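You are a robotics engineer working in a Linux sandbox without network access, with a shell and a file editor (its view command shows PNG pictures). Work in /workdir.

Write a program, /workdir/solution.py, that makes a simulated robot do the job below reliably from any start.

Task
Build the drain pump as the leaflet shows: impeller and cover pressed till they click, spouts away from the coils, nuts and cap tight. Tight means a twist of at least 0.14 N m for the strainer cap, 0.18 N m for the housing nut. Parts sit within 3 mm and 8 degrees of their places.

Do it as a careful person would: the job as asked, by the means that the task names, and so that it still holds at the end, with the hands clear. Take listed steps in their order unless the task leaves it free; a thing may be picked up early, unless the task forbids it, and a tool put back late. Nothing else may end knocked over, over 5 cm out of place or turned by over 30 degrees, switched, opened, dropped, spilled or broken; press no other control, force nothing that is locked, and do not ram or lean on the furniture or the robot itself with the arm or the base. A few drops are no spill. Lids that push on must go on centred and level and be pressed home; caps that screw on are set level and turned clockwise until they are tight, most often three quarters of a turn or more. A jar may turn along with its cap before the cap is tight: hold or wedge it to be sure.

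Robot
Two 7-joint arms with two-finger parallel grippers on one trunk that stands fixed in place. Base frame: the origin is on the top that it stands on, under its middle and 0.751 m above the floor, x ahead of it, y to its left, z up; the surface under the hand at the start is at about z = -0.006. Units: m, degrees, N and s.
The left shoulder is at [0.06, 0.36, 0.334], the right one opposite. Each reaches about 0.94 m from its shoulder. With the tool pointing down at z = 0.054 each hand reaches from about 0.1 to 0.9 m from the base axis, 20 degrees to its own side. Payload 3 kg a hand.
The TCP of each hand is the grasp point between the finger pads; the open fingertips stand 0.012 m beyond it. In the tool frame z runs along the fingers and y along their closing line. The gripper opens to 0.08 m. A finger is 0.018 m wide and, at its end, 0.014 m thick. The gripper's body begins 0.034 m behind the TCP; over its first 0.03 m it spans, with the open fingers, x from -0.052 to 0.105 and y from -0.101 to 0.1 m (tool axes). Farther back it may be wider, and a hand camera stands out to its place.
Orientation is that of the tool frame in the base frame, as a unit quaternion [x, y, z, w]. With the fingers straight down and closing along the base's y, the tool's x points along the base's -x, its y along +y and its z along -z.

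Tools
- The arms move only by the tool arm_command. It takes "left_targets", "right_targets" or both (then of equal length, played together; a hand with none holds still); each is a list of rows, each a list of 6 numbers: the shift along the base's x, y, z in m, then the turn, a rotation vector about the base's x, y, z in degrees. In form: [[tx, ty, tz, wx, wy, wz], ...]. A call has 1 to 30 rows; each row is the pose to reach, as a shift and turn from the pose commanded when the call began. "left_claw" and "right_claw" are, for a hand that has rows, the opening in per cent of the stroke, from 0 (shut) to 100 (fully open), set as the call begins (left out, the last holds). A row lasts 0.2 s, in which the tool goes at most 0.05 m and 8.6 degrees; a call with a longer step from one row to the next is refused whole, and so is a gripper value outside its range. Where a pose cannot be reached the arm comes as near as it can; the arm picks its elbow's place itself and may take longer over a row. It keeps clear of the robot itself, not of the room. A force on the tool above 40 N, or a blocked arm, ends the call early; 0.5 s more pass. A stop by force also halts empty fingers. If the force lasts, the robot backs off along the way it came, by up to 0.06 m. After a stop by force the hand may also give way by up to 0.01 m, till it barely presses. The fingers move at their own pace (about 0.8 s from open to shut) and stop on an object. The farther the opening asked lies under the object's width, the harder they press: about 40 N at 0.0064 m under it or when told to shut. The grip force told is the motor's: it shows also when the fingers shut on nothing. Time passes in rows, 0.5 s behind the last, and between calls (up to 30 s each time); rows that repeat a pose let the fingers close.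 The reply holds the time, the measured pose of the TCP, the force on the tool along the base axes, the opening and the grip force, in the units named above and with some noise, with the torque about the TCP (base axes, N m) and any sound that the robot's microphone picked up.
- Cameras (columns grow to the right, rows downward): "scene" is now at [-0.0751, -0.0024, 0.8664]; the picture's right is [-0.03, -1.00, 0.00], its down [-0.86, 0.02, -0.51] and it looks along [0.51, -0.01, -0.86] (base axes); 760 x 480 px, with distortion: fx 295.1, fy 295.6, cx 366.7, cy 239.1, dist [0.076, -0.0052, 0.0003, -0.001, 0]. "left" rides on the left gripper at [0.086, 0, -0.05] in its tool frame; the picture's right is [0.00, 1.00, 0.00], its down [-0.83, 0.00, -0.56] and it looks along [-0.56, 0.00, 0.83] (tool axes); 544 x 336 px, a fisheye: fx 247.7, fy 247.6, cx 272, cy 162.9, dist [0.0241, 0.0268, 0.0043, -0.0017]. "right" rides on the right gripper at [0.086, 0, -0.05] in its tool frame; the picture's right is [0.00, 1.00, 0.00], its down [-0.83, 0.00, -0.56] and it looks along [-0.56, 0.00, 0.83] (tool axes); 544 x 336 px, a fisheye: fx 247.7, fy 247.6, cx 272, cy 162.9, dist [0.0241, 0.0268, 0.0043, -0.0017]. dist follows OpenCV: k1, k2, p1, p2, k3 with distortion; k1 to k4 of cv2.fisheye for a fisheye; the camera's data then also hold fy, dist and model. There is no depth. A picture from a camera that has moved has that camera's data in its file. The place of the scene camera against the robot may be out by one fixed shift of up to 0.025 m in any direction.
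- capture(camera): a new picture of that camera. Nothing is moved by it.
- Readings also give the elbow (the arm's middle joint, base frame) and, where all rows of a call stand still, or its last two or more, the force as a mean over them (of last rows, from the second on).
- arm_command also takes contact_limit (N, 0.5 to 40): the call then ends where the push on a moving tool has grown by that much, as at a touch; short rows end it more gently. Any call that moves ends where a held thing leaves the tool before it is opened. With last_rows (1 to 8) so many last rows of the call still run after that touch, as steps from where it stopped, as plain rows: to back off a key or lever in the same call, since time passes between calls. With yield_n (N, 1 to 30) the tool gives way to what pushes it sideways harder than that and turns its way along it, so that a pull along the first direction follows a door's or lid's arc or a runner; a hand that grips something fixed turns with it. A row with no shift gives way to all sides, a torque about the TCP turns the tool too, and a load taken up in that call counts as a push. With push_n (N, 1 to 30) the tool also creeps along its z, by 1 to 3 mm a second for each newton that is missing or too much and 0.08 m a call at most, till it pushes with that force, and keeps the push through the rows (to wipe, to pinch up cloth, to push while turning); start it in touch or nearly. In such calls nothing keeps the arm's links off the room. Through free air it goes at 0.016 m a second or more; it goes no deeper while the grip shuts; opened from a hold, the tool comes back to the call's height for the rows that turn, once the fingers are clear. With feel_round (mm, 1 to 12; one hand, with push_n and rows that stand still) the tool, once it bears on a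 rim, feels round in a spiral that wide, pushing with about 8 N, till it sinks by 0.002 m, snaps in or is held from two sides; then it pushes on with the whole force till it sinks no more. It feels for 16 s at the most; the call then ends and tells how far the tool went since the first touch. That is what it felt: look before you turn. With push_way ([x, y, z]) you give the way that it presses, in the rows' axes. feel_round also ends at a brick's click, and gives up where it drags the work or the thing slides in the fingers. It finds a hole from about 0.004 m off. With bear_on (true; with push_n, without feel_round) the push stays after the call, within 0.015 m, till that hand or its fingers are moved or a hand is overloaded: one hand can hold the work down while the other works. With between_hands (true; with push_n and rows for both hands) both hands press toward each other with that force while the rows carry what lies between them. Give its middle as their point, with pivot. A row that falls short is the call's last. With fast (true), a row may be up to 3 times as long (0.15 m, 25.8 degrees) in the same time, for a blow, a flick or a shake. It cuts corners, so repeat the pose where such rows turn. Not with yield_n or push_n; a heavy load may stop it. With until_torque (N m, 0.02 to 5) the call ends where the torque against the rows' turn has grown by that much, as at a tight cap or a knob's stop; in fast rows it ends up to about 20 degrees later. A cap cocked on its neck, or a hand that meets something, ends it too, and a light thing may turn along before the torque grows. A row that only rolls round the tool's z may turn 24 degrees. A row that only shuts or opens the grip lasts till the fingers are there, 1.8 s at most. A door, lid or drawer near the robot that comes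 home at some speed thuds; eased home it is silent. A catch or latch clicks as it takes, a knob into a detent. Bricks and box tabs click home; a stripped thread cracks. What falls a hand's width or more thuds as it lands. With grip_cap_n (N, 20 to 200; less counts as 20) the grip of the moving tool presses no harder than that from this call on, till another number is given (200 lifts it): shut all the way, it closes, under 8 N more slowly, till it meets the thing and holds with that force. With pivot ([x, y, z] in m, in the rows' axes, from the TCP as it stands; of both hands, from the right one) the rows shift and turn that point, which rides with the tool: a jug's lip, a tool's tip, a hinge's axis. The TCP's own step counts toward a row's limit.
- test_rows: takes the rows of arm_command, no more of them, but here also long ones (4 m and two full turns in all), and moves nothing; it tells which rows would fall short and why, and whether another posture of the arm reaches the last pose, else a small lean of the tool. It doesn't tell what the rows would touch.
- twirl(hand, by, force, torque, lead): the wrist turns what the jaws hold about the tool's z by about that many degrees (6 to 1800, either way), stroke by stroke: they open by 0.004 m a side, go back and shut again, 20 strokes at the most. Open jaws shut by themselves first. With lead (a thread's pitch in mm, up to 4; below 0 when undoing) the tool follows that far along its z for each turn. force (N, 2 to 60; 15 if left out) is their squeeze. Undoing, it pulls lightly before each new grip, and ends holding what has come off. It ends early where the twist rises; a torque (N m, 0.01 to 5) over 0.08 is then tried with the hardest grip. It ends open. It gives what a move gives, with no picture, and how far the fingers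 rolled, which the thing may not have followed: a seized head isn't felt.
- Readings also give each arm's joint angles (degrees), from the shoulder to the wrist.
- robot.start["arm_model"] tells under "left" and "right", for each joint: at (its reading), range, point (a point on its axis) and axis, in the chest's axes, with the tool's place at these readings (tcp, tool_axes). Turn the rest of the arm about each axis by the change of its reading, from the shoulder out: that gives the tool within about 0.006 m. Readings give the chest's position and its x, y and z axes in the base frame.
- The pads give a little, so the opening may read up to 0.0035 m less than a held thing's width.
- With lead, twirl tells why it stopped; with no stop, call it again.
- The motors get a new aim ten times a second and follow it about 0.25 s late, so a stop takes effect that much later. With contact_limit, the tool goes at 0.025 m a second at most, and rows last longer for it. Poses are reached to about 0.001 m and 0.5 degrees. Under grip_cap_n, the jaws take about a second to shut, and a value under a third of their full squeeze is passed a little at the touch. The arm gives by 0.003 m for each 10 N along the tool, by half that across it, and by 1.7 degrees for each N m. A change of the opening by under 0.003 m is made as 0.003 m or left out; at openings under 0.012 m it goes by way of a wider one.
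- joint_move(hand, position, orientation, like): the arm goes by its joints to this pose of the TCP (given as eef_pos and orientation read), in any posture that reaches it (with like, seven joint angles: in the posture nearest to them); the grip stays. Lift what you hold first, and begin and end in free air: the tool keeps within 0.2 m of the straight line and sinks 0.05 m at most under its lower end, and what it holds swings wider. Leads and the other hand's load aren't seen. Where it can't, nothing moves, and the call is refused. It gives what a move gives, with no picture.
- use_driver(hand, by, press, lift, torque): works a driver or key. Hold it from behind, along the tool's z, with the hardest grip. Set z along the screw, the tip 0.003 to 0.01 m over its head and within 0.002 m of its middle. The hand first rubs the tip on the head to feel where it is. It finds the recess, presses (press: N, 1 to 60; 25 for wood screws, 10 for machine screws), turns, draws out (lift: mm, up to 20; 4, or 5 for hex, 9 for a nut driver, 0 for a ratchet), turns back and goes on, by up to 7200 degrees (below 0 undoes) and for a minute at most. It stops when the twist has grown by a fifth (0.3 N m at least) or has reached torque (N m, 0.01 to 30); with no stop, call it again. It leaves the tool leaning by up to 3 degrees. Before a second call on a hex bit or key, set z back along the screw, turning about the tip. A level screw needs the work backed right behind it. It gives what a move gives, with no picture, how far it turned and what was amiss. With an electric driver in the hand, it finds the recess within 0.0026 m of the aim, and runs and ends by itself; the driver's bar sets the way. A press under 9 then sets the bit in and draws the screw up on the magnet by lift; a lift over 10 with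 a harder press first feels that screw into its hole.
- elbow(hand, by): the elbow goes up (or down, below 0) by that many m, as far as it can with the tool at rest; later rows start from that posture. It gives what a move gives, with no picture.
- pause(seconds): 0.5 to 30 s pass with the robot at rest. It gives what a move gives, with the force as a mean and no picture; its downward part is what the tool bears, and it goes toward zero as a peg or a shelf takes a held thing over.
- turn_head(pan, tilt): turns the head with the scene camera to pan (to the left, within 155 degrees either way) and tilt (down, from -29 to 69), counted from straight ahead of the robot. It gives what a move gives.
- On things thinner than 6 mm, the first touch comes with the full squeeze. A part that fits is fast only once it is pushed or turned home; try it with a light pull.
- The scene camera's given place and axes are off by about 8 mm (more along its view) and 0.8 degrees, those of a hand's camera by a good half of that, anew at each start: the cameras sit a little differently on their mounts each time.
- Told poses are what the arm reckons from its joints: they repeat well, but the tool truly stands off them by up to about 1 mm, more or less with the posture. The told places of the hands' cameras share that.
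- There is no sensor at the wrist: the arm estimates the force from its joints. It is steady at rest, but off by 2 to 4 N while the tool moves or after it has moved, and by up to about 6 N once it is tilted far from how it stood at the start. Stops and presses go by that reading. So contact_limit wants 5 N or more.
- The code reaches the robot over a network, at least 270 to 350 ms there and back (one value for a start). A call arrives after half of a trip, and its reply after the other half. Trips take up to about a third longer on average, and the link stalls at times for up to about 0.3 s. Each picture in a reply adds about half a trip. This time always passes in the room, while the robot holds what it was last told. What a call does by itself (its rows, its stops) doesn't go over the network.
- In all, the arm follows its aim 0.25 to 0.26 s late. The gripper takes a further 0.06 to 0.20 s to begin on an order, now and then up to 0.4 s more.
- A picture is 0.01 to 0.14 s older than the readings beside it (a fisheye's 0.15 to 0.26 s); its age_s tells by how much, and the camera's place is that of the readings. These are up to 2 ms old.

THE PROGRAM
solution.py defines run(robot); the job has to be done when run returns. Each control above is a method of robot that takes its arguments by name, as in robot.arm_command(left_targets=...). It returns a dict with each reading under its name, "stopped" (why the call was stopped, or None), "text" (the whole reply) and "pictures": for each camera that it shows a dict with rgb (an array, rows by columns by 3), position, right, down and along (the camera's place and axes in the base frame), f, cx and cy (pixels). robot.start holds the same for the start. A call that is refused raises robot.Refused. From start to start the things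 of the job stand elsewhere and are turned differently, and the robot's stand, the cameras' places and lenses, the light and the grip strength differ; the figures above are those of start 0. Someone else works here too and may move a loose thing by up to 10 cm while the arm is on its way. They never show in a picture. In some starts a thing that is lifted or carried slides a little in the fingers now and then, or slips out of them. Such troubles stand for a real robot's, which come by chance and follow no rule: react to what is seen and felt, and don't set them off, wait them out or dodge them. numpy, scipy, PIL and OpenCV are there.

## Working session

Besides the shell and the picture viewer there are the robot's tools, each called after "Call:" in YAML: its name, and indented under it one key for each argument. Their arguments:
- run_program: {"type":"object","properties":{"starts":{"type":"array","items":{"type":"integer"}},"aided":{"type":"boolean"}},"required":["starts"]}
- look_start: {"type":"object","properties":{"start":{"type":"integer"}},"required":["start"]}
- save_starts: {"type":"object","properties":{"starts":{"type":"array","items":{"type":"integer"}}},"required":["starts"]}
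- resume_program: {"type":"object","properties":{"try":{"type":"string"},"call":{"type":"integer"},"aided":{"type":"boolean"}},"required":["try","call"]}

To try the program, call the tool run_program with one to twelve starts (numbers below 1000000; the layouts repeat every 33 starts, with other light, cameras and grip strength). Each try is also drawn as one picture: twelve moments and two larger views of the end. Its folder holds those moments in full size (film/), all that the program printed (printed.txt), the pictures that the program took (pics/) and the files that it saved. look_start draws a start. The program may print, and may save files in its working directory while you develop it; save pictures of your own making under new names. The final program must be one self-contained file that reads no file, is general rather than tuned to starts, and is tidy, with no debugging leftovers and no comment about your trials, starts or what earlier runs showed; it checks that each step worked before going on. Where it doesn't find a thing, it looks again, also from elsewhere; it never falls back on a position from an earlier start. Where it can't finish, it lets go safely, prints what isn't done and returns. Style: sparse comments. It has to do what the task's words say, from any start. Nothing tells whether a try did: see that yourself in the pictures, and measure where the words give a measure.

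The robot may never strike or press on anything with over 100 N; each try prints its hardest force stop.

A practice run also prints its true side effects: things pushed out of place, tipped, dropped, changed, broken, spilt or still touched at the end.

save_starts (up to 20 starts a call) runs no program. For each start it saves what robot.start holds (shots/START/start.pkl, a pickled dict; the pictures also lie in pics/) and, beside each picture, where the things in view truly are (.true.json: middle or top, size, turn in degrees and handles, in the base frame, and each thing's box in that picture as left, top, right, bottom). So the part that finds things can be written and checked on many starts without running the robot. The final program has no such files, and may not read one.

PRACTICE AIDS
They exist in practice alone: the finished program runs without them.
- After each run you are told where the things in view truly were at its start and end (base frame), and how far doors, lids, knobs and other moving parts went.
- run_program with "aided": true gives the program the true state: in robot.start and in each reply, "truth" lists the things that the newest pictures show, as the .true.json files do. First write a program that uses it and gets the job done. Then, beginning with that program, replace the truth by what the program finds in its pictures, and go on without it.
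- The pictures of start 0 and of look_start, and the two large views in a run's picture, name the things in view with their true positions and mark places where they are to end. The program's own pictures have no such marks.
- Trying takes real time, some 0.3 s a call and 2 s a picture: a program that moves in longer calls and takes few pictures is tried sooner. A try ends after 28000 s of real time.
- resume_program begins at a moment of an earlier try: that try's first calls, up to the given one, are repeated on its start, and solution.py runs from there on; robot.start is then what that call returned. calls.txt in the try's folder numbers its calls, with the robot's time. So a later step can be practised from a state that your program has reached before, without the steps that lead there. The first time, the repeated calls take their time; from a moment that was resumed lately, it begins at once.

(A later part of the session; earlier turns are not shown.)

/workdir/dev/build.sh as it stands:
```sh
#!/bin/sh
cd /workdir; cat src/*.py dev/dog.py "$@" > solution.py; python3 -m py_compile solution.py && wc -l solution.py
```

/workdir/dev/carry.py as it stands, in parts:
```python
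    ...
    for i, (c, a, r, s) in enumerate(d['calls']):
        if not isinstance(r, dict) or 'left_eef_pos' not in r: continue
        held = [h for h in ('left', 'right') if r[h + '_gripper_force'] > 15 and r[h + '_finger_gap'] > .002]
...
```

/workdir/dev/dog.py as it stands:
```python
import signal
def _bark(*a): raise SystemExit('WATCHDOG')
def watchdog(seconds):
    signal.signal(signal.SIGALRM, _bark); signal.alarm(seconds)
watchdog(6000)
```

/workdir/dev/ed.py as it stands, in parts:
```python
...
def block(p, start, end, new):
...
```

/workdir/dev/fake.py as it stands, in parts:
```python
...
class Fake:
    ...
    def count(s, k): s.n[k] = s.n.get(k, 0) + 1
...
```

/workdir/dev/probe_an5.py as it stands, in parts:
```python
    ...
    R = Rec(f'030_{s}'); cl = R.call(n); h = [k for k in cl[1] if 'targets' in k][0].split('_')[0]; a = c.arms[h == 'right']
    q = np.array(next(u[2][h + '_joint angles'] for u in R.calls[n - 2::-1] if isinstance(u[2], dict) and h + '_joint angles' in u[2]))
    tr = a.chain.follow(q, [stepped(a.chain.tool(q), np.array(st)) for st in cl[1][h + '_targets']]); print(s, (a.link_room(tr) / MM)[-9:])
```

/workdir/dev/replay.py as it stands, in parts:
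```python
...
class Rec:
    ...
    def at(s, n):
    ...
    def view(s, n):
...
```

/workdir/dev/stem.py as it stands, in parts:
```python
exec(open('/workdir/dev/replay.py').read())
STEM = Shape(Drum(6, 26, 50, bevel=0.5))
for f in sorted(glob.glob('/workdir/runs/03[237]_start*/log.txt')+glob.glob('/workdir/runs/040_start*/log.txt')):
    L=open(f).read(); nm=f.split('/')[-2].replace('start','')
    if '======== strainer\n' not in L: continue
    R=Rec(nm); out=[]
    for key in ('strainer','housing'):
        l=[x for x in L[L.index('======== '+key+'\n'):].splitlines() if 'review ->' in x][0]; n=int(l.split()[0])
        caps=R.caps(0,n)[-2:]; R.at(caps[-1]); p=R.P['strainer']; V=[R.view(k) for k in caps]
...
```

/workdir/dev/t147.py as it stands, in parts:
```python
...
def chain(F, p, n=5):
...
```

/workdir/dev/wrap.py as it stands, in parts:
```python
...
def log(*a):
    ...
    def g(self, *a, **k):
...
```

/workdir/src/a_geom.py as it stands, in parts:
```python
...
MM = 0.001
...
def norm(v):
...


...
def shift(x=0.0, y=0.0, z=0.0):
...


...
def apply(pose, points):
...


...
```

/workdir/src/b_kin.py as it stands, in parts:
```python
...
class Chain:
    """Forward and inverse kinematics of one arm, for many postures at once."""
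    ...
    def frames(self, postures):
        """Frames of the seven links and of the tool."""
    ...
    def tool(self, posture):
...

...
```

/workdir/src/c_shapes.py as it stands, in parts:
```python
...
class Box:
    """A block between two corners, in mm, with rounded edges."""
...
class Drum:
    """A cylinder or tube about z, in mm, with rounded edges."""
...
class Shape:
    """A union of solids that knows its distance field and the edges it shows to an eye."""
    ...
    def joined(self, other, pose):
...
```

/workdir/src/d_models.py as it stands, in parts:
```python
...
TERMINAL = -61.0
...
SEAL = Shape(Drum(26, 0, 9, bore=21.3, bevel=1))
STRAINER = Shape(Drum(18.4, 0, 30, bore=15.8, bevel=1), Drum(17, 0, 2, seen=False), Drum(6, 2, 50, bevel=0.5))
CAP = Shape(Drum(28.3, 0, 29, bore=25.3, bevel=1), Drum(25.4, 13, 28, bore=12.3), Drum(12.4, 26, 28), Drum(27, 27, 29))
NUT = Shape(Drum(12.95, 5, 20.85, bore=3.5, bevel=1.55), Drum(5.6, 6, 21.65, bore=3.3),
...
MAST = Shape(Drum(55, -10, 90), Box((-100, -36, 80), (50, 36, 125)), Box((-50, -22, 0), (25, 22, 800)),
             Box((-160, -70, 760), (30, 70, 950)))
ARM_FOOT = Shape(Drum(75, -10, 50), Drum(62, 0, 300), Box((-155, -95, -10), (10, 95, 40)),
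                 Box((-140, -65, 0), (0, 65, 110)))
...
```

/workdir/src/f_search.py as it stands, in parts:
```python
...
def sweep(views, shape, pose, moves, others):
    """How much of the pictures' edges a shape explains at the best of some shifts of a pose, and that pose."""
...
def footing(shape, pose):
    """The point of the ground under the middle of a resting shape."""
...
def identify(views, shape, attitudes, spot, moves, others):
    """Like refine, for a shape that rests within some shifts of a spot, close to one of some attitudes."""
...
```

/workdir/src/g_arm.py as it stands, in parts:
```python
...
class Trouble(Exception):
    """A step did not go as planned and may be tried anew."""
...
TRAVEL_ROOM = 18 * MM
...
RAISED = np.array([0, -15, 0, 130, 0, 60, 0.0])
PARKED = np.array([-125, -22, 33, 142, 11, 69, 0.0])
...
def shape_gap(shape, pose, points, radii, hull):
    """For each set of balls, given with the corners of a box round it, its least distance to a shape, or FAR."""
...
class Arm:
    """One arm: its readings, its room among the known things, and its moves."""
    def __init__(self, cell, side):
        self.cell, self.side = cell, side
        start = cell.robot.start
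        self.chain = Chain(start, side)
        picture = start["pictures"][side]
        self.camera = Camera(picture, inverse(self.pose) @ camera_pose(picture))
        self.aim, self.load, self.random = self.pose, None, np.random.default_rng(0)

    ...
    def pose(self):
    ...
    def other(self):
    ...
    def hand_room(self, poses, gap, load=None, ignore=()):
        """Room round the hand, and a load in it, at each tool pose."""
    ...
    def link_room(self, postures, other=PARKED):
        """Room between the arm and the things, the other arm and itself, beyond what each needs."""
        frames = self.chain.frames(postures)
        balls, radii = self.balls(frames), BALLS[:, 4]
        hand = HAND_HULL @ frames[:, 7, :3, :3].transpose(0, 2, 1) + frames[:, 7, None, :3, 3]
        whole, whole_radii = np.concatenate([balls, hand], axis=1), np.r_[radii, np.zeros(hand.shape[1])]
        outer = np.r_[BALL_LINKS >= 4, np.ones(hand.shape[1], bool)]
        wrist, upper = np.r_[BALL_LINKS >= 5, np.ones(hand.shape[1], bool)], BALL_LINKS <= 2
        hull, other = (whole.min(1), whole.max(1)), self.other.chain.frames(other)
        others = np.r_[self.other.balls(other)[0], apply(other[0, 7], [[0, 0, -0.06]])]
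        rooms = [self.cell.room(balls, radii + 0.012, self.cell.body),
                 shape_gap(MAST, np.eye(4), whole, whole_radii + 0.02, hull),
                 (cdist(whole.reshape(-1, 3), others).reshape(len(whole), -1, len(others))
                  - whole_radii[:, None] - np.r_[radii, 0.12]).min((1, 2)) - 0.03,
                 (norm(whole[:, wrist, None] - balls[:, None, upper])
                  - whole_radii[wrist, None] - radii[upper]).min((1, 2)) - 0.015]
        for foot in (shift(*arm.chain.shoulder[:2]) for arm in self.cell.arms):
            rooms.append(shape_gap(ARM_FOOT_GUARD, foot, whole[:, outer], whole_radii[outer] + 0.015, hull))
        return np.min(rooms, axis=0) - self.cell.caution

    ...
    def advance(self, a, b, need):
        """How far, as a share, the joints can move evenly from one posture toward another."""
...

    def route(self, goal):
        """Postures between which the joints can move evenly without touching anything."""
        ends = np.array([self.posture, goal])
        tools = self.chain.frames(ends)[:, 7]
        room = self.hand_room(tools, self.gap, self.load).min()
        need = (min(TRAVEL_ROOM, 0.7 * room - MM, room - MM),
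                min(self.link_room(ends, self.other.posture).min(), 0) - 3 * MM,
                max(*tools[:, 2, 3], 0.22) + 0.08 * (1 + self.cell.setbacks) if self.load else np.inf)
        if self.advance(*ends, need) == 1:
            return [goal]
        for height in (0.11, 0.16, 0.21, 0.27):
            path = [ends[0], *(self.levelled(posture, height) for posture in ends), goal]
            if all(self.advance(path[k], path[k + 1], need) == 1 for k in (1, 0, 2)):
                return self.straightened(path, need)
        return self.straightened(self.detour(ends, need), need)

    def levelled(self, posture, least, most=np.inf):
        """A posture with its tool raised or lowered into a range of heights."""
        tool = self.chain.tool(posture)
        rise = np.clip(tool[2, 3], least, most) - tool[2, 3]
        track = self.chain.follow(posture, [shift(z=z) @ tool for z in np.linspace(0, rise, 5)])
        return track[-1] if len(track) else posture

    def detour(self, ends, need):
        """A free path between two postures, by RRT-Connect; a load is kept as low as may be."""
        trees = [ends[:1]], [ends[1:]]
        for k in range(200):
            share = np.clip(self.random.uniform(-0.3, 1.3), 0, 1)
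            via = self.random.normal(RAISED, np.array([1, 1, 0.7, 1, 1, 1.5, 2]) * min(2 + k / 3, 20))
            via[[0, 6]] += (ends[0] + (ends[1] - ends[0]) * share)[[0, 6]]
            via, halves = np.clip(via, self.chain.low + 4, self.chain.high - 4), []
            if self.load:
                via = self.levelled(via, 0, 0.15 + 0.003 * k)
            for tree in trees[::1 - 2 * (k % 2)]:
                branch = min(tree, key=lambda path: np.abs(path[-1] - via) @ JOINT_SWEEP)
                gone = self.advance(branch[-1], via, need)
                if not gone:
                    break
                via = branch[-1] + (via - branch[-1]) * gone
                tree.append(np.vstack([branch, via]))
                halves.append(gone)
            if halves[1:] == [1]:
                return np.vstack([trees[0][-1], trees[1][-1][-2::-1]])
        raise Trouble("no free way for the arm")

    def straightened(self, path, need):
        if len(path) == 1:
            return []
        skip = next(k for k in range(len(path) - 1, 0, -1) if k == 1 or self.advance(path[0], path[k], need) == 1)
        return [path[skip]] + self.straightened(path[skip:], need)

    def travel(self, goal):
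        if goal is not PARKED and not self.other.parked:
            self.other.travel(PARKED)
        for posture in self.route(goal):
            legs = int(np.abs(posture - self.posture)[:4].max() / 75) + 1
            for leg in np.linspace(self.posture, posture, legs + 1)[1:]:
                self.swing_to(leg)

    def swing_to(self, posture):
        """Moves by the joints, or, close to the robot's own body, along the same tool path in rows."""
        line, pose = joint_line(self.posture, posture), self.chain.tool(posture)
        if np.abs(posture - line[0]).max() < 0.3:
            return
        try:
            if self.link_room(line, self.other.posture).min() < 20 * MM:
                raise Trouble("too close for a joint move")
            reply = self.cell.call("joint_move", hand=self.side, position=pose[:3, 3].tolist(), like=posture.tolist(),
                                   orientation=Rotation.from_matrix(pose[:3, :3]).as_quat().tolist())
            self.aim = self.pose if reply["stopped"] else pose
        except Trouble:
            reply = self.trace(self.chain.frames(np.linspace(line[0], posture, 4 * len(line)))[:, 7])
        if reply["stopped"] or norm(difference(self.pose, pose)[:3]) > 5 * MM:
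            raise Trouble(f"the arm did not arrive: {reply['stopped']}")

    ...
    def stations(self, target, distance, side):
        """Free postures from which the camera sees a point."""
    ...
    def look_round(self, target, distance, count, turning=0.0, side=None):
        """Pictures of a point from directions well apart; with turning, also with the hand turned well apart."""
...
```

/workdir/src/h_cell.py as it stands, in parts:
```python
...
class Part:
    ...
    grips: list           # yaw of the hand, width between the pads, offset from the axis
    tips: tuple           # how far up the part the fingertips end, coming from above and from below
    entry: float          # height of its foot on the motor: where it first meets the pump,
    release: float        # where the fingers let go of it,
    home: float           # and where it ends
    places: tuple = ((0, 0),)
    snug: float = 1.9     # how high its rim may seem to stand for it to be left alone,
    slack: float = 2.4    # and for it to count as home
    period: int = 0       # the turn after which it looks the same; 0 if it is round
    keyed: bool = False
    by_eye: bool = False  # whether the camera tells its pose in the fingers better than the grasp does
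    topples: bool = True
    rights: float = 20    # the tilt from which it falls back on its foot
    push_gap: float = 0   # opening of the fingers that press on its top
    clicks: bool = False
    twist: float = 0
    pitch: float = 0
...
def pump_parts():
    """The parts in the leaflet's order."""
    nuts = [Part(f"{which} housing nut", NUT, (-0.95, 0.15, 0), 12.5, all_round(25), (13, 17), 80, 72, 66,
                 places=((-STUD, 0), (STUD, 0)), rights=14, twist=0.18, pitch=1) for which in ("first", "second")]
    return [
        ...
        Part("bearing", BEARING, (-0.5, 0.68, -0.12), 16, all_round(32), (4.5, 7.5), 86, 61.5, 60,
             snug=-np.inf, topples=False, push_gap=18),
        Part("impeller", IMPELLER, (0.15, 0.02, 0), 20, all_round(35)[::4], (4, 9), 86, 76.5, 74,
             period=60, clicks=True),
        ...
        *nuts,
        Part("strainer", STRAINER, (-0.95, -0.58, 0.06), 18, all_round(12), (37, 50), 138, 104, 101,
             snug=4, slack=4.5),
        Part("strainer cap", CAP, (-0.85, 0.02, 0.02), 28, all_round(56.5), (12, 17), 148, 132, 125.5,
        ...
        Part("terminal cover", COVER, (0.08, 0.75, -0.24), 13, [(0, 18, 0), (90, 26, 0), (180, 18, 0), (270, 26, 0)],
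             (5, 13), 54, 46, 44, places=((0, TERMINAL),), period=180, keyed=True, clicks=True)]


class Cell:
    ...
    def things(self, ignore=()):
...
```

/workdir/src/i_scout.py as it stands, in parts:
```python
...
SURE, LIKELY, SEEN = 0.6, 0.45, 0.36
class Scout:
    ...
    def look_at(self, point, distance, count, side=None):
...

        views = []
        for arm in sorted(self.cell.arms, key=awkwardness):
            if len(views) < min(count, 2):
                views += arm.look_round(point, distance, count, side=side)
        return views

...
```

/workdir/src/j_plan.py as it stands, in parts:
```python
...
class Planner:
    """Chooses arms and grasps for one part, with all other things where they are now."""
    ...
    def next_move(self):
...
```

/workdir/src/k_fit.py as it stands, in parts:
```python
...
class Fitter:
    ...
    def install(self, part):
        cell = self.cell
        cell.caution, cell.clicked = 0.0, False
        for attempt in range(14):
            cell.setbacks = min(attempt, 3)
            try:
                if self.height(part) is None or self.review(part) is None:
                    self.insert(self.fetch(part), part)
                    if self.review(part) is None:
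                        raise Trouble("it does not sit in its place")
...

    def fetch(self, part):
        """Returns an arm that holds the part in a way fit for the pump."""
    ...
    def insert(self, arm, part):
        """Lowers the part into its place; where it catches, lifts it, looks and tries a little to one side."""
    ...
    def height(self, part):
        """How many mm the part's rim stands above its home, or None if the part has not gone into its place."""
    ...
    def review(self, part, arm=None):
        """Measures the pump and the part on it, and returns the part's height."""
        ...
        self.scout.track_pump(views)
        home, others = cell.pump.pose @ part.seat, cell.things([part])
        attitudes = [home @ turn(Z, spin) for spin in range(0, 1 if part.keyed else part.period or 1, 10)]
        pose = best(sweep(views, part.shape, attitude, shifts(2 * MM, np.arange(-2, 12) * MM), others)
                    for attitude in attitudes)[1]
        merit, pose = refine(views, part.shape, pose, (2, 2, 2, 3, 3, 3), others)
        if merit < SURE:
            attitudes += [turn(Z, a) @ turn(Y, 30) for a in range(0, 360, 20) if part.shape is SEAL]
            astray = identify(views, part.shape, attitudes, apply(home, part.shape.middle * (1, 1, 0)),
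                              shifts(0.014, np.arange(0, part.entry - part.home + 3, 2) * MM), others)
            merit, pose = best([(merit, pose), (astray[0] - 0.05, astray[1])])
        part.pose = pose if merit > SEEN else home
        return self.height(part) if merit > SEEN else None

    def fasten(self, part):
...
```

```bash
cd /workdir && cat > /tmp/b.py <<'E'
import re,glob,collections,numpy as np
S=collections.defaultdict(list)
for f in sorted(glob.glob('/workdir/runs/03[237]_start*/log.txt')+glob.glob('/workdir/runs/040_start*/log.txt')):
    for l in open(f):
        m=re.search(r'======== (.*)',l)
        if m: part=m.group(1)
        m=re.search(r'refine review (\S+)',l)
        if m: S[part].append((float(m.group(1)),f.split('/')[-2].replace('start','')+':'+l.split()[0]))
for k,v in S.items(): v.sort(); print(k,len(v),'med',v[len(v)//2][0],v[:5])
E
python3 /tmp/b.py
cat > dev/empty.py <<'E'
exec(open('/workdir/dev/replay.py').read())
import collections
S=collections.defaultdict(list)
for f in sorted(glob.glob('/workdir/runs/040_start*/log.txt')):
    L=open(f).read(); nm=f.split('/')[-2].replace('start','')
    R=Rec(nm)
    for prev,pk,key in (('rotor','rotor','bearing'),('bearing','bearing','impeller'),('impeller','impeller','seal'),('housing','housing','nut'),('rotor','rotor','cover'),('strainer','strainer','cap')):
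        if '======== '+prev+'\n' not in L: continue
        l=[x for x in L[L.index('======== '+prev+'\n'):].splitlines() if 'review ->' in x][0]; n=int(l.split()[0])
        caps=R.caps(0,n)[-2:]; R.at(caps[-1]); p=R.P[key]; V=[R.view(k) for k in caps]; q=R.P[pk]
        R.c.pump.shape=R.c.pump.shape.joined(q.shape,q.seat); R.c.loose.remove(q)
        p.place=p.places[0]; p.pose=None; R.F.scout.look_at=lambda *a,**k: V
        ms=[]; rf=refine
        def refine(*a,_rf=rf,**k):
            r=_rf(*a,**k); ms.append(r[0]); return r
        h=R.F.review(p); refine=rf
        S[key].append(f'{ms[1]:.2f}/{max(ms[1:]):.2f}/{h and round(h)}')
for k,v in S.items(): print(k,*v)
E
timeout 560 python3 dev/empty.py
```

```text
rotor 45 med 0.66 [(0.52, '040_170:135'), (0.59, '040_166:209'), (0.6, '033_111:116'), (0.6, '033_137:233'), (0.6, '040_164:113')]
bearing 83 med 0.72 [(0.59, '033_113:186'), (0.61, '040_166:252'), (0.62, '033_113:196'), (0.63, '033_137:259'), (0.63, '037_148:156')]
impeller 88 med 0.73 [(0.54, '037_132:227'), (0.56, '037_132:215'), (0.59, '032_104:288'), (0.59, '033_111:189'), (0.6, '032_103:175')]
seal 86 med 0.75 [(0.38, '033_113:261'), (0.41, '033_105:236'), (0.45, '033_105:225'), (0.46, '032_100:221'), (0.52, '032_100:210')]
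housing 42 med 0.68 [(0.59, '032_104:355'), (0.61, '032_103:252'), (0.61, '033_130:268'), (0.61, '040_163:271'), (0.62, '040_172:272')]
first housing nut 85 med 0.73 [(0.58, '037_152:298'), (0.62, '037_152:390'), (0.63, '033_111:338'), (0.63, '037_156:381'), (0.64, '040_166:414')]
second housing nut 88 med 0.74 [(0.63, '033_111:591'), (0.63, '040_166:648'), (0.65, '033_111:471'), (0.66, '040_170:458'), (0.67, '033_121:616')]
strainer 41 med 0.7 [(0.46, '040_166:1069'), (0.48, '040_166:685'), (0.5, '032_100:607'), (0.52, '037_156:574'), (0.55, '037_152:552')]
strainer cap 78 med 0.78 [(0.66, '032_103:624'), (0.67, '040_171:612'), (0.69, '033_109:628'), (0.69, '033_121:715'), (0.7, '032_100:677')]
terminal cover 76 med 0.85 [(0.76, '037_152:754'), (0.78, '037_135:710'), (0.78, '040_168:702'), (0.79, '032_100:725'), (0.79, '032_112:722')]
bearing 0.56/0.59/-3 0.58/0.58/-4 0.49/0.50/-4 0.50/0.61/None 0.41/0.41/-3 0.57/0.68/-3 0.52/0.65/-5 0.55/0.56/-4 0.57/0.60/-2 0.54/0.60/-3 0.49/0.65/None 0.55/0.60/-5
impeller 0.27/0.27/None 0.28/0.30/None 0.27/0.28/None 0.22/0.25/None 0.27/0.28/None 0.33/0.34/None 0.29/0.33/None 0.27/0.32/None 0.29/0.29/None 0.28/0.31/None 0.26/0.27/None 0.27/0.29/None
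seal 0.40/0.41/6 0.41/0.41/11 0.43/0.45/8 0.36/0.36/None 0.38/0.40/12 0.40/0.45/8 0.37/0.38/11 0.42/0.42/12 0.37/0.38/11 0.46/0.46/9 0.40/0.40/14 0.42/0.43/12
nut 0.19/0.27/None 0.20/0.25/None 0.26/0.35/None 0.27/0.27/None 0.20/0.31/None 0.26/0.39/None 0.26/0.37/None 0.22/0.30/None 0.27/0.35/None 0.24/0.33/None 0.16/0.25/None 0.25/0.27/None
cover 0.33/0.51/None 0.47/0.52/None 0.44/0.51/5 0.35/0.51/0 0.27/0.47/0 0.40/0.53/None 0.36/0.42/None 0.40/0.43/0 0.23/0.37/None 0.23/0.43/0 0.40/0.52/None 0.22/0.43/0
cap 0.23/0.34/None 0.26/0.29/None 0.23/0.34/None 0.19/0.37/None 0.26/0.29/None 0.29/0.33/None 0.23/0.35/None 0.25/0.26/None 0.27/0.37/None 0.24/0.29/None 0.23/0.25/None
```

```bash
cd /workdir && cat > /tmp/b.py <<'E'
exec(open('/workdir/dev/replay.py').read())
import re,collections
S=collections.defaultdict(list); low=[]
for f in sorted(glob.glob('/workdir/runs/03[237]_start*/log.txt')+glob.glob('/workdir/runs/040_start*/log.txt')):
    nm=f.split('/')[-2].replace('start','')
    for l in open(f):
        m=re.search(r'======== (.*)',l)
        if m: part=m.group(1)
        m=re.search(r'refine review (\S+)',l)
        if m: merit=float(m.group(1))
        m=re.search(r'review -> (\S+) err \[(.*?)\].*on pump \[(.*?)\] home (\S+)',l)
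        if m:
            S[part].append(round(float(m.group(2).split()[2])+float(m.group(3).split()[2])-float(m.group(4)),1))
            if merit<.57: low.append((nm,int(l.split()[0]),part,l[10:].strip()))
for k,v in S.items(): print(k,sorted(v)[:6])
for nm,n,part,l in low:
    if part=='strainer': continue
    R=Rec(nm); caps=R.caps(0,n)[-2:]; R.at(caps[-1]); p=R.P[part]; V=[R.view(k) for k in caps]; R.F.scout.look_at=lambda *a,**k: V
    ms=[]; rf=refine
    def refine(*a,_rf=rf,**k):
        r=_rf(*a,**k); ms.append(r[0]); return r
    h=R.F.review(p); refine=rf
    print(nm,n,part,np.round(ms[1:],2),h and round(h,1),l[l.index('TRUE'):])
E
timeout 500 python3 /tmp/b.py
```

```text
rotor [-3.7, -2.0, -1.9, -1.9, -1.9, -1.8]
bearing [-1.0, -1.0, -0.9, -0.8, -0.6, -0.6]
impeller [-0.7, -0.7, -0.6, -0.5, -0.5, -0.5]
seal [-1.0, -0.6, -0.5, -0.5, -0.4, -0.1]
housing [-1.4, -1.4, -1.1, -1.1, -1.1, -1.0]
first housing nut [-1.2, -1.0, -0.8, -0.8, -0.8, -0.7]
second housing nut [-1.8, -1.1, -1.0, -1.0, -0.9, -0.9]
strainer [-1.5, -1.4, -1.4, -1.2, -1.2, -1.1]
strainer cap [-2.5, -2.2, -2.0, -1.8, -1.7, -1.7]
terminal cover [-1.5, -1.5, -1.3, -1.1, -1.1, -0.9]
032_100 210 seal [0.51 0.75 0.75] 30.2 TRUE on pump [-1.45 -1.78 76.5 ] home 60 tilt 31 yaw -4.0 [8]
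032_100 221 seal [0.46 0.8  0.8 ] 30.3 TRUE on pump [-1.45 -1.78 76.5 ] home 60 tilt 31 yaw -4.0 [7]
033_105 225 seal [0.55 0.83 0.83] 29.3 TRUE on pump [-0.12  0.15 75.5 ] home 60 tilt 30 yaw 155.0 [8]
033_105 236 seal [0.4  0.79 0.79] 29.5 TRUE on pump [-0.12  0.15 75.5 ] home 60 tilt 30 yaw 155.0 [7]
033_113 261 seal [0.38 0.68 0.69] 30.1 TRUE on pump [ 4.49  0.14 75.5 ] home 60 tilt 34 yaw -33.0 [6]
037_132 215 impeller [0.56 0.56 0.56] 2.3 TRUE on pump [ 0.13 -0.46 76.  ] home 74 tilt 0 yaw -69.0 [7]
037_132 227 impeller [0.54 0.53 0.54] 0.6 TRUE on pump [ 0.13 -0.46 75.  ] home 74 tilt 0 yaw -69.0 [9]
040_170 135 rotor [0.52 0.56 0.57] -4.0 TRUE on pump [-0.52  0.02 20.  ] home 20 tilt 0 yaw 58.0 [12]
```

```bash
cd /workdir && cat dev/ed.py && python3 - <<'E'
import sys; sys.path.insert(0,'dev')
def sub(p,a,b):
    p='src/'+p+'.py'; s=open(p).read(); assert s.count(a)==1,(s.count(a),a); open(p,'w').write(s.replace(a,b))
sub('d_models','CAP = Shape(','STRAINER_STEM = Shape(Drum(6, 26, 50, bevel=0.5))\nCAP = Shape(')
sub('d_models','ARM_FOOT = Shape(','MAST_GUARD = Shape(*MAST.solids, Box((-1000, -5, 0), (0, 5, 1300)))\nARM_FOOT = Shape(')
sub('g_arm','shape_gap(MAST, np.eye(4), whole','shape_gap(MAST_GUARD, np.eye(4), whole')
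sub('h_cell','''    period: int = 0 ''','''    sunk: float = 6       # how far under its home it may seem to be
    showing: Shape = None  # what shows of it on the pump, if not all,
    evident: float = 0.45  # and the share of those edges that proves it to be there
    period: int = 0 ''')
sub('h_cell','snug=-np.inf, topples=False','snug=-np.inf, sunk=1.8, topples=False')
sub('h_cell','snug=4, slack=4.5)','snug=4, slack=4.5, showing=STRAINER_STEM)')
sub('h_cell','places=((0, TERMINAL),), period=180','places=((0, TERMINAL),), evident=0.58, period=180')
sub('i_scout','''        for arm in sorted(self.cell.arms, key=awkwardness):
            if len(views) < min(count, 2):
                views += arm.look_round(point, distance, count, side=side)
''','''        for farther, arm in itertools.product((0, 0.06, 0.12), sorted(self.cell.arms, key=awkwardness)):
            if len(views) < min(count, 2):
                views += arm.look_round(point, distance + farther, count, side=side)
''')
sub('k_fit','''        home, others = cell.pump.pose @ part.seat, cell.things([part])
''','''        shape, home, others = part.showing or part.shape, cell.pump.pose @ part.seat, cell.things([part])
''')
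sub('k_fit','sweep(views, part.shape, attitude,','sweep(views, shape, attitude,')
sub('k_fit','refine(views, part.shape, pose, (2, 2, 2, 3, 3, 3)','refine(views, shape, pose, (2, 2, 2, 3, 3, 3)')
sub('k_fit','''for a in range(0, 360, 20) if part.shape is SEAL]
            astray = identify(views, part.shape, attitudes, apply(home, part.shape.middle * (1, 1, 0)),''','''for a in range(0, 360, 20) if shape is SEAL]
            astray = identify(views, shape, attitudes, footing(shape, home),''')
sub('k_fit','''        part.pose = pose if merit > SEEN else home
        return self.height(part) if merit > SEEN else None
''','''        seen = merit > part.evident and pose[2, 3] > home[2, 3] - part.sunk * MM
        part.pose = pose if seen else home
        return self.height(part) if seen else None
''')
sub('k_fit','''        cell.caution, cell.clicked = 0.0, False
''','''        cell.caution, cell.clicked, inserted = 0.0, False, False
''')
sub('k_fit','''                if self.height(part) is None or self.review(part) is None:
                    self.insert(self.fetch(part), part)
''','''                if not inserted and self.height(part) is None or self.review(part) is None:
                    arm, inserted = self.fetch(part), False
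                    self.insert(arm, part)
                    inserted = True
''')
E
grep -n "def footing" -A5 src/*.py; grep -n "def identify" -A22 src/f_search.py; grep -n "class Shape" -A45 src/c_shapes.py
```

```text
def sub(p, *pairs):
    s = open(p).read()
    for a, b in zip(pairs[::2], pairs[1::2]):
        assert s.count(a) == 1, (p, a[:60], s.count(a))
        s = s.replace(a, b)
    open(p, 'w').write(s)
def block(p, start, end, new):
    s = open(p).read(); assert s.count(start) == 1, (p, start, s.count(start))
    i = s.index(start); j = s.index(end, i + 1) if end else len(s)
    open(p, 'w').write(s[:i] + new + s[j:])
src/f_search.py:126:def footing(shape, pose):
src/f_search.py-127-    """The point of the ground under the middle of a resting shape."""
src/f_search.py-128-    return np.r_[apply(pose, shape.middle)[:2], apply(pose, shape.points)[:, 2].min()]
src/f_search.py-129-
src/f_search.py-130-
src/f_search.py-131-def identify(views, shape, attitudes, spot, moves, others):
131:def identify(views, shape, attitudes, spot, moves, others):
132-    """Like refine, for a shape that rests within some shifts of a spot, close to one of some attitudes."""
133-    poses = [shift(*(spot - footing(shape, attitude))) @ attitude for attitude in attitudes]
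134-    rough, fits = best(sweep(views, shape, pose, moves, others) for pose in poses)[1], []
135-    for start in (rough, climb(views, shape, rough, others)):
136-        merit, pose = refine(views, shape, start, LOOSE, others)
137-        sunk = spot[2] - apply(pose, shape.points)[:, 2].min()
138-        fits.append((merit - 20 * max(sunk - 8 * MM, 0), pose))
139-    return best(fits)
140-
141-
74:class Shape:
75-    """A union of solids that knows its distance field and the edges it shows to an eye."""
76-
77-    def __init__(self, *solids):
78-        self.solids = solids
79-        corners = np.array(list(itertools.product((-1, 1), repeat=3)))
80-        corners = np.concatenate([apply(s.pose, corners * s.half) for s in solids])
81-        self.low, self.high = corners.min(0), corners.max(0)
82-        self.middle, self.reach = (self.low + self.high) / 2, norm(self.high - self.low) / 2
83-
84-    @functools.cached_property
85-    def creases(self):
86-        rows = [(carried(s.pose, r), s) for s in self.solids if s.seen for r in s.creases()]
87-        bevels = np.concatenate([np.full(len(r), s.bevel) for r, s in rows])[:, None]
88-        rows = np.concatenate([r for r, _ in rows])
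89-        corner = rows[:, 0] + bevels * (rows[:, 2] + rows[:, 3])
90-        filled = sum(self.distance(corner + 0.7 * MM * (s * rows[:, 2] + t * rows[:, 3])) < 0
91-                     for s, t in ((1, 1), (1, -1), (-1, 1)))
92-        real = (filled == 0) | (filled == 2)
93-        return rows[real], bevels[real]
94-
95-    @functools.cached_property
96-    def corners(self):
97-        """For each solid, points along its edges."""
98-        rows = [(carried(s.pose, np.concatenate([np.r_[r[::4], r[-1:]] for r in s.creases()])), s) for s in self.solids]
99-        return [r[:, 0] + 0.7 * s.bevel * (r[:, 2] + r[:, 3]) for r, s in rows]
100-
101-    @functools.cached_property
102-    def points(self):
103-        return np.concatenate(self.corners)
104-
105-    def joined(self, other, pose):
106-        solids = [copy.copy(solid) for solid in other.solids]
107-        for solid in solids:
108-            solid.pose = pose @ solid.pose
109-        return Shape(*self.solids, *solids)
110-
111-    def skin(self, step):
112-        """Points all over the surface, about a step apart."""
113-        axes = [np.arange(low - step / 4, high + step, step) for low, high in zip(self.low, self.high)]
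114-        grid = np.stack(np.meshgrid(*axes), axis=-1).reshape(-1, 3)
115-        grid = grid[np.abs(self.distance(grid)) <= step / 2]
116-        gaps = self.distance(grid)
117-        outward = unit(np.stack([self.distance(grid + 1e-6 * axis) - gaps for axis in (X, Y, Z)], axis=1))
118-        points = np.r_[self.points, grid - gaps[:, None] * outward]
119-        return points[self.distance(points) > -0.5 * MM]
```

```bash
cd /workdir && cat > /tmp/b.py <<'E'
exec(open('/workdir/dev/replay.py').read())
devs=[]; tr=[]
for f in sorted(glob.glob('/workdir/runs/03[237]_start*/log.txt')+glob.glob('/workdir/runs/040_start*/log.txt')):
    nm=f.split('/')[-2].replace('start',''); R=Rec(nm); ch={h:Chain(R.d['start'],h) for h in ('left','right')}
    last=dict(R.d['start'])
    for i,(c,a,r,st) in enumerate(R.calls):
        if isinstance(r,str): continue
        if c=='joint_move':
            h=a['hand']; q0=np.array(last[h+'_joint angles']); q1=np.array(r[h+'_joint angles']); g=np.array(a['like'])
            if r['stopped']:
                L=np.linspace(q0,g,200); k=np.argmin(norm(L-q1)); P=ch[h].frames(L)[:,7,:3,3]
                print(nm,i+1,'share',k/200,'joint off',q1-L[k],'tool off',norm(P-r[h+'_eef_pos']).min()/MM)
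            else:
                A,B=(ch[h].frames(np.linspace(q0,e,11))[:,7,:3,3] for e in (g,q1)); devs.append((norm(A-B).max()/MM,abs(g-q1).max(),nm,i+1,(B-A)[5]/MM,g[1]))
        last.update(r)
d=np.array([x[0] for x in devs]); print(len(d),np.percentile(d,[50,90,99,99.9,100]))
for x in sorted(devs,key=lambda x:-x[0])[:12]: print(x)
E
timeout 500 python3 /tmp/b.py
```

```text
033_101 327 share 0.09 joint off [-2.46 -0.11  2.75 -0.2   0.84  0.18 -1.4 ] tool off 0.8925276083031858
033_109 129 share 0.0 joint off [0. 0. 0. 0. 0. 0. 0.] tool off 0.7729673168565451
033_121 98 share 0.995 joint off [ 1.19 -0.03 -1.17 -0.01  0.63  0.14 -0.37] tool off 0.5566594904242667
033_130 543 share 0.17 joint off [ 0.12 -0.15 -0.36  0.21 -0.4  -0.23  0.49] tool off 0.9246488164922778
037_132 131 share 0.48 joint off [ 0.13 -0.02 -0.11  0.   -0.01 -0.08  0.35] tool off 0.5131819141366734
037_147 356 share 0.96 joint off [-2.26  0.04  2.2   0.12  0.24 -0.72  0.55] tool off 0.6979566062892835
037_148 278 share 0.995 joint off [ 0.   -0.24  0.02  0.14 -0.1  -0.06  0.09] tool off 0.5392305429305073
037_157 603 share 0.24 joint off [-1.04 -0.07  1.06 -0.06 -0.31  0.49  0.11] tool off 0.9915027049290509
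037_157 811 share 0.73 joint off [-1.04 -0.18  1.01  0.01 -0.55 -0.13  0.29] tool off 1.2821551358547214
040_163 301 share 0.345 joint off [-0.11 -3.05  1.    1.32  0.14 -3.52  0.15] tool off 3.415054763557443
040_171 123 share 0.125 joint off [-1.15 -1.01  2.96  0.74 -2.16 -0.06  1.2 ] tool off 2.004670930436022
040_172 124 share 0.295 joint off [-0.64 -0.05  0.68 -0.02 -0.53 -0.34  0.32] tool off 2.1063063500625976
8898 [0.73 1.27 2.79 4.5  9.44]
(np.float64(9.43675186098436), np.float64(10.4455214723239), '032_100', 701, array([-2.6 ,  6.24,  5.52]), np.float64(-2.2586131409991794))
(np.float64(5.986659695508405), np.float64(7.9533724682501195), '037_132', 81, array([-3.64, -3.76,  2.5 ]), np.float64(-3.7628721375967302))
(np.float64(5.443270068127272), np.float64(4.154086302184233), '037_157', 705, array([-1.97,  0.22, -4.61]), np.float64(-9.34120398502199))
(np.float64(5.166312301687605), np.float64(6.615844523296323), '037_135', 659, array([-2.76, -4.31,  0.73]), np.float64(-6.475381006402841))
(np.float64(4.977863649023103), np.float64(4.25), '037_147', 548, array([-1.54,  0.46, -4.7 ]), np.float64(8.25))
(np.float64(4.795653216773868), np.float64(6.5290728408999765), '032_108', 461, array([-1.6 ,  4.37,  1.16]), np.float64(-3.2758118669379144))
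(np.float64(4.647318541582752), np.float64(15.700000000000003), '040_172', 653, array([-2.74,  3.24, -1.89]), np.float64(-3.099999999999998))
(np.float64(4.645275943452305), np.float64(3.234579428384734), '040_173', 626, array([-3.64,  2.88,  0.12]), np.float64(-28.578336241323093))
(np.float64(4.596554507632513), np.float64(5.472936494101221), '040_170', 149, array([ 3.24, -2.17,  1.44]), np.float64(-4.145753990569581))
(np.float64(4.483360966340401), np.float64(2.3464728617848465), '032_100', 303, array([-0.43, -1.78,  4.09]), np.float64(28.929846270798652))
(np.float64(4.471811632387363), np.float64(8.789580128555528), '033_109', 661, array([-3.51,  0.47, -2.73]), np.float64(3.564082552396229))
(np.float64(4.281718981134678), np.float64(18.372445240254805), '040_169', 664, array([ 2.93,  2.75, -1.47]), np.float64(0.6969842050968846))
```

```bash
cd /workdir && python3 - <<'E'
import sys; sys.path.insert(0,'dev')
from ed import *
p='src/g_arm.py'
block(p,'    def route(self, goal):','    def levelled','''    def margins(self, ends):
        """The room to keep round the hand and the links between two postures, and the height to stay under."""
        tools = self.chain.frames(ends)[:, 7]
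        room = self.hand_room(tools, self.gap, self.load).min()
        return (min(TRAVEL_ROOM, 0.7 * room - MM, room - MM),
                min(self.link_room(ends, self.other.posture).min(), 0) - 3 * MM,
                max(*tools[:, 2, 3], 0.22) + 0.08 * (1 + self.cell.setbacks) if self.load else np.inf)

    def route(self, ends, need):
        """Postures between which the joints can move evenly without touching anything."""
        if self.advance(*ends, need) == 1:
            return list(ends)
        for height in (0.11, 0.16, 0.21, 0.27):
            path = [ends[0], *(self.levelled(posture, height) for posture in ends), ends[1]]
            if all(self.advance(path[k], path[k + 1], need) == 1 for k in (1, 0, 2)):
                return self.straightened(path, need)
        return self.straightened(self.detour(ends, need), need)

''')
sub(p,'''        """A free path between two postures, by RRT-Connect; a load is kept as low as may be."""
        trees = [ends[:1]], [ends[1:]]
        for k in range(200):
            share = np.clip(self.random.uniform(-0.3, 1.3), 0, 1)
            via = self.random.normal(RAISED, np.array([1, 1, 0.7, 1, 1, 1.5, 2]) * min(2 + k / 3, 20))
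            via[[0, 6]] += (ends[0] + (ends[1] - ends[0]) * share)[[0, 6]]
            via, halves = np.clip(via, self.chain.low + 4, self.chain.high - 4), []
            if self.load:
                via = self.levelled(via, 0, 0.15 + 0.003 * k)
''','''        """A free path between two postures, by RRT-Connect."""
        trees = [ends[:1]], [ends[1:]]
        for k, via in enumerate(self.waypoints(ends)):
            halves = []
''','''    def detour(self''','''    def waypoints(self, ends):
        """Postures to try for a detour: raised ones that keep a load as low as may be, and those the arm came by."""
        for k in range(200):
            share = np.clip(self.random.uniform(-0.3, 1.3), 0, 1)
            via = self.random.normal(RAISED, np.array([1, 1, 0.7, 1, 1, 1.5, 2]) * min(2 + k / 3, 20))
            via[[0, 6]] += (ends[0] + (ends[1] - ends[0]) * share)[[0, 6]]
            via = np.clip(via, self.chain.low + 4, self.chain.high - 4)
            yield self.levelled(via, 0, 0.15 + 0.003 * k) if self.load else via
            if k == 10:
                yield from np.repeat(self.trail[:-12:-1], 2, axis=0)

    def detour(self''')
block(p,'    def straightened(self','    def swing_to','''    def straightened(self, path, need):
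        if len(path) == 1:
            return list(path)
        skip = next(k for k in range(len(path) - 1, 0, -1) if k == 1 or self.advance(path[0], path[k], need) == 1)
        return [path[0]] + self.straightened(path[skip:], need)

    def travel(self, goal):
        if goal is not PARKED and not self.other.parked:
            self.other.travel(PARKED)
        for _ in range(6):
            ends = np.array([self.posture, goal])
            need = self.margins(ends)
            if self.walk(self.route(ends, need), (need[0] - abs(need[0]) / 4, need[1] - 5 * MM, np.inf)):
                return
        raise Trouble("the arm strays from its way")

    def walk(self, path, need):
        """Follows a path; gives up where the elbow has gone its own way and the next leg is no longer free."""
        for a, b in zip(path, path[1:]):
            legs = np.linspace(a, b, int(np.abs(b - a)[:4].max() / 75) + 2)
            for start, end in zip(legs, legs[1:]):
                if np.abs(self.posture - start).max() > 1.5 and self.advance(self.posture, end, need) < 1:
                    return False
                self.trail.append(self.posture)
                self.swing_to(end)
        return True

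''')
sub(p,'self.aim, self.load, self.random = self.pose, None, np.random.default_rng(0)','self.aim, self.load, self.trail, self.random = self.pose, None, [self.posture], np.random.default_rng(0)')
E
cat > /tmp/b.py <<'E'
exec(open('/workdir/dev/replay.py').read())
R=Rec('040_173').at(614); p=R.P['nut2']; p.pose=shift(.005,-.188,R.c.table); mid=apply(p.pose,p.shape.middle)
for d in (0,.06,.12):
    for a in R.c.arms:
        t=time.time(); Q=a.stations(mid,0.15+.6*p.shape.reach+d,None); print(d,a.side,len(Q),f'{time.time()-t:.1f}s')
        for q in Q[:4]: print('   ',q,a.chain.tool(q)[:3,3])
t=time.time(); k,g=Planner(R.F.scout,p).next_move(); print(k.arm.side,k.cost,k.posture,g is None,time.time()-t)
a=k.arm; R.c.readings[a.side+'_finger_gap']=.039
for i in range(3):
    t=time.time(); ends=np.array([a.posture,k.posture]); P=a.route(ends,a.margins(ends)); print(len(P),[a.chain.tool(q)[:3,3] for q in P],time.time()-t)
E
python3 /tmp/b.py
```

```text
0 left 0 0.1s
0 right 0 0.1s
0.06 left 3 0.1s
    [ 63.63  37.67   4.18 108.69  53.38  75.    33.  ] [ 0.13 -0.19  0.09]
    [ 59.79  17.54  17.51 134.87  68.45  42.44  42.  ] [ 0.09 -0.15  0.12]
    [ 62.36  25.3    5.35 131.57  77.31  60.03  27.  ] [ 0.12 -0.14  0.09]
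0.06 right 5 0.1s
    [148.91 -23.12 -28.27 171.66 -28.79  55.23  -9.  ] [-0.04 -0.16  0.14]
    [ 69.19  -3.24  77.82 160.95 -23.07  61.08 -15.  ] [-0.09 -0.18  0.11]
    [145.51  17.92   5.84 146.8  -26.58  74.46  -6.  ] [-0.12 -0.18  0.08]
    [ 41.06  -9.47  14.31 171.54  36.42  60.07  12.  ] [ 0.1  -0.17  0.11]
0.12 left 5 0.1s
    [ 65.15  21.47   7.16 116.65  44.32  66.32  45.  ] [ 0.12 -0.19  0.18]
    [ 61.35  33.56   2.82 107.02  50.74  80.76  36.  ] [ 0.16 -0.19  0.14]
    [ 61.25   8.67  12.67 136.76  63.64  49.02  48.  ] [ 0.11 -0.14  0.18]
    [ 46.15  18.57  17.16 134.06  68.74  60.84  33.  ] [ 0.15 -0.12  0.14]
0.12 right 11 0.1s
    [133.58 -33.76  -8.62 169.99 -17.83  67.08 -18.  ] [-0.04 -0.16  0.2 ]
    [133.68  -9.32  15.87 157.8  -20.01  72.4  -18.  ] [-0.11 -0.18  0.17]
    [146.87  12.72   7.67 142.65 -22.87  83.3   -9.  ] [-0.15 -0.18  0.13]
    [150.48 -19.64  14.78 168.49 -24.44  68.79 -24.  ] [-0.11 -0.23  0.17]
left 6.75845983384969 [  31.76   50.09   49.86  126.54 -104.3    11.5  -134.09] False 8.588302612304688
4 [array([ 0.29, -0.32,  0.22]), array([0.49, 0.08, 0.49]), array([ 0.25, -0.14,  0.38]), array([ 0.01, -0.19,  0.07])] 1.3649475574493408
4 [array([ 0.29, -0.32,  0.22]), array([ 0.34, -0.01,  0.35]), array([ 0.12, -0.17,  0.05]), array([ 0.01, -0.19,  0.07])] 1.2819015979766846
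3 [array([ 0.29, -0.32,  0.22]), array([0.43, 0.19, 0.57]), array([ 0.01, -0.19,  0.07])] 1.2703063488006592
```

```bash
cd /workdir && grep -B8 -A12 "screw TROUBLE" runs/040_start169/log.txt | cut -c1-220; grep -B6 -A8 "take TROUBLE lifting" runs/040_start166/log.txt | cut -c1-250;  grep -B12 -A3 "take TROUBLE the fingers did not" runs/040_start173/log.txt | cut -c1-220; grep -n "capture" runs/040_start173/calls.txt | awk -F: '$1>590 && $1<605'
```

```text
 287    579s        . l 4 [ 0.  0. 40.  0.  0.  0.] {} at [ 60.07   4.43 133.78] F [-1.9, 0.0, -0.5] Tz -0.02 gap 0.0341 0.0 
 291    585s        refine follow_pump 0.58
 291    585s      follow_pump -> 2 pump err [-0.12 -0.05  0.29 -0.17] [1]
 291    585s      refine review 0.71
 291    585s    review -> 6.4 err [ 0.35 -0.87  0.29] tilt 1.1/0 yaw -25.2/6.0 TRUE on pump [-0.8   0.59 72.17] home 66 tilt 0 yaw 31.0 [6]
 291    585s    screw 
 292    588s      . l 1 [0. 0. 0. 0. 0. 0.] {'left_claw': 42.5} at [ 69.46   8.64 193.87] F [-0.3, -1.0, -0.5] Tz -0.16 gap 0.0341 0.0 
 294    596s      . l 5 [  0.  -0. -22.   0.   0.   0.] {'contact_limit': 6} at [ 61.77  -0.03 100.78] F [-1.5, -0.4, -0.2] Tz -0.06 gap 0.0341 0.0 stopped in row 5 (left hand): the force on the tool changed by as much a
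 294    596s    screw TROUBLE the fingers did not get round it
 294    596s    recover 
 295    597s      . l 3 [ 0.  0. 15.  0.  0.  0.] {'contact_limit': 10} at [ 61.99  -0.48 116.68] F [-0.4, 0.8, -0.2] Tz -0.15 gap 0.0341 0.0 
 296    599s      . l 4 [ 0.  -0.5 15.9  0.   0.   0. ] {'contact_limit': 10} at [ 61.83  -0.12 132.08] F [-0.3, 0.0, 0.5] Tz -0.01 gap 0.0341 0.1 
 300    605s        refine follow_pump 0.63
 300    605s      follow_pump -> 2 pump err [-0.3  -0.3   0.29 -0.11] [1]
 300    605s      refine review 0.74
 300    605s    review -> 6.0 err [ 0.01 -0.81  0.04] tilt 0.4/0 yaw -25.1/6.0 TRUE on pump [-0.8   0.59 72.17] home 66 tilt 0 yaw 31.0 [7]
 300    605s    screw 
 301    609s      . l 1 [0. 0. 0. 0. 0. 0.] {'left_claw': 42.5} at [ 67.22 -16.61 192.17] F [-0.8, 0.6, -0.9] Tz 0.0 gap 0.0341 0.0 
 303    614s      . l 5 [  0.  -0. -22.   0.   0.   0.] {'contact_limit': 6} at [ 62.1    0.33 100.48] F [-3.2, 1.6, 1.1] Tz -0.01 gap 0.0341 0.0 
 304    615s      . l 2 [ 0.  0. -8.  0.  0.  0.] {'contact_limit': 6} at [62.04 -0.03 92.98] F [-0.4, -1.8, 0.3] Tz 0.02 gap 0.0341 0.0 
 305    618s      . l 7 [  0.     0.    -0.17   0.     0.   -60.  ] {'until_torque': 0.3, 'left_claw': 0.0} at [61.94 -0.29 92.88] F [0.4, -1.7, 2.2] Tz -0.05 gap 0.0251 41.0 
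 216    500s      . l 1 [0. 0. 0. 0. 0. 0.] {'left_claw': 57.5} at [426.2  77.7 103.1] F [0.4, -0.4, 0.6] Tz 0.13 gap 0.0457 0.2 
 219    506s      refine take 0.62
 220    509s      . l 10 [  1.04   0.17 -45.    -0.     0.     0.  ] {'contact_limit': 8} at [424.8  76.3  16.4] F [0.6, -0.4, 1.6] Tz 0.29 gap 0.0457 0.1 
 221    511s      . l 1 [0. 0. 0. 0. 0. 0.] {'left_claw': 0.0} at [424.8  76.3  16.4] F [0.9, -0.4, 1.3] Tz 0.28 gap 0.0305 44.1 
 222    511s      see_load -> 0.59 err [1.47 0.48 0.24] tilt 24.2/25 yaw 1.9/120.0 [0]
 223    513s      . l 5 [-1.04 -0.17 45.    0.   -0.   -0.  ] {} at [423.4  76.   55.5] F [0.2, 0.9, -0.7] Tz 0.08 gap 0.0 34.5 stopped in row 5 (left hand): the held thing left the tool; the commanded pose is now the measured one
 223    513s    take TROUBLE lifting it was stopped
 223    513s    recover 
 224    514s      . l 1 [0. 0. 0. 0. 0. 0.] {'left_claw': 11.3} at [423.5  76.2  55.6] F [0.1, 0.3, -0.5] Tz 0.1 gap 0.01 0.1 
 230    524s      recognise -> bearing 3 0.65 err [ 0.48 -0.55 -0.38] tilt 24.7/25 yaw -0.1/116.0 [0]
 230    524s    inspect -> True err [ 0.48 -0.55 -0.38] tilt 24.7/25 yaw 1.0/116.0 [9]
 230    524s    next_move -> left cost 2.1 lean 6 direct [4]
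 230    524s    take 
 231    528s      . l 1 [0. 0. 0. 0. 0. 0.] {'left_claw': 57.5} at [426.   76.4  96.2] F [-0.5, -1.3, 1.1] Tz -0.16 gap 0.046 0.0 
 235    534s      refine take 0.67
  95    203s      . l 4 [  0.    -0.   -61.59   0.     0.     0.  ] {} at [192.1 156.6  47.6] F [0.6, -2.3, 2.9] Tz -0.31 gap 0.0802 0.0 
  98    206s      . l 10 [  7.21  70.14  22.31  -4.79 -14.68  47.72] {} at [199.3 226.3  70.7] F [2.0, -1.0, -0.1] Tz -0.29 gap 0.0802 0.0 
 101    209s        refine recognise 0.60
 101    209s      recognise -> rotor 3 0.70 err [-0.24  0.45 -0.36] tilt 89.9/90 yaw -178.2/-93.0 [1]
 101    209s    inspect -> True err [-0.24  0.45 -0.36] tilt 89.9/90 yaw 177.0/-93.0 [31]
 101    209s    next_move -> right cost 10.9 lean 82 STAGED [14]
 101    209s    take 
 102    224s      . r 1 [0. 0. 0. 0. 0. 0.] {'right_claw': 80.7} at [  56.8 -746.6  293.9] F [0.1, -0.7, -0.9] Tz -0.03 gap 0.065 0.0 
 111    249s      . r 12 [-290.28  104.24  -32.39    5.41    7.81   29.68] {} at [130.8 219.   57.5] F [1.7, -0.8, 0.8] Tz 0.05 gap 0.065 0.0 
 112    249s      refine take 0.64
 113    253s      . r 10 [ -1.84   0.76 -45.    -0.    -0.    -0.  ] {'contact_limit': 8} at [129.2 220.1  12. ] F [0.2, -1.3, 1.1] Tz 0.1 gap 0.065 0.1 
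 114    254s      . r 1 [0. 0. 0. 0. 0. 0.] {'right_claw': 0.0} at [129.1 220.1  12. ] F [-0.1, -0.2, 1.4] Tz 0.02 gap 0.0391 33.9 
 115    254s    take TROUBLE the fingers did not close on it properly
 115    254s    recover 
 116    256s      . r 1 [0. 0. 0. 0. 0. 0.] {'right_claw': 60.1} at [129.  220.   11.9] F [-0.4, -0.2, 1.2] Tz 0.01 gap 0.0483 0.0 
 117    258s      . r 3 [-0.3  -0.29 14.81 -0.2   0.1  -0.14] {'contact_limit': 10} at [129.3 220.1  26.8] F [0.8, -1.0, -1.6] Tz -0.06 gap 0.0483 0.0 
595:595 1276.7 s capture
597:597 1281.9 s capture
599:599 1285.3 s capture
601:601 1288.9 s capture
```

```bash
cd /workdir && dev/build.sh dev/wrap.py; awk 'length>120' src/*.py | wc -l; cat >> dev/wrap.py <<'E'
_walk = Arm.walk
def walk_(self, *a):
    r = _walk(self, *a)
    if not r: log('REPLAN', self.side, self.posture)
    return r
Arm.walk = walk_
E
dev/build.sh dev/wrap.py
```

```text
2183 solution.py
0
2189 solution.py
```

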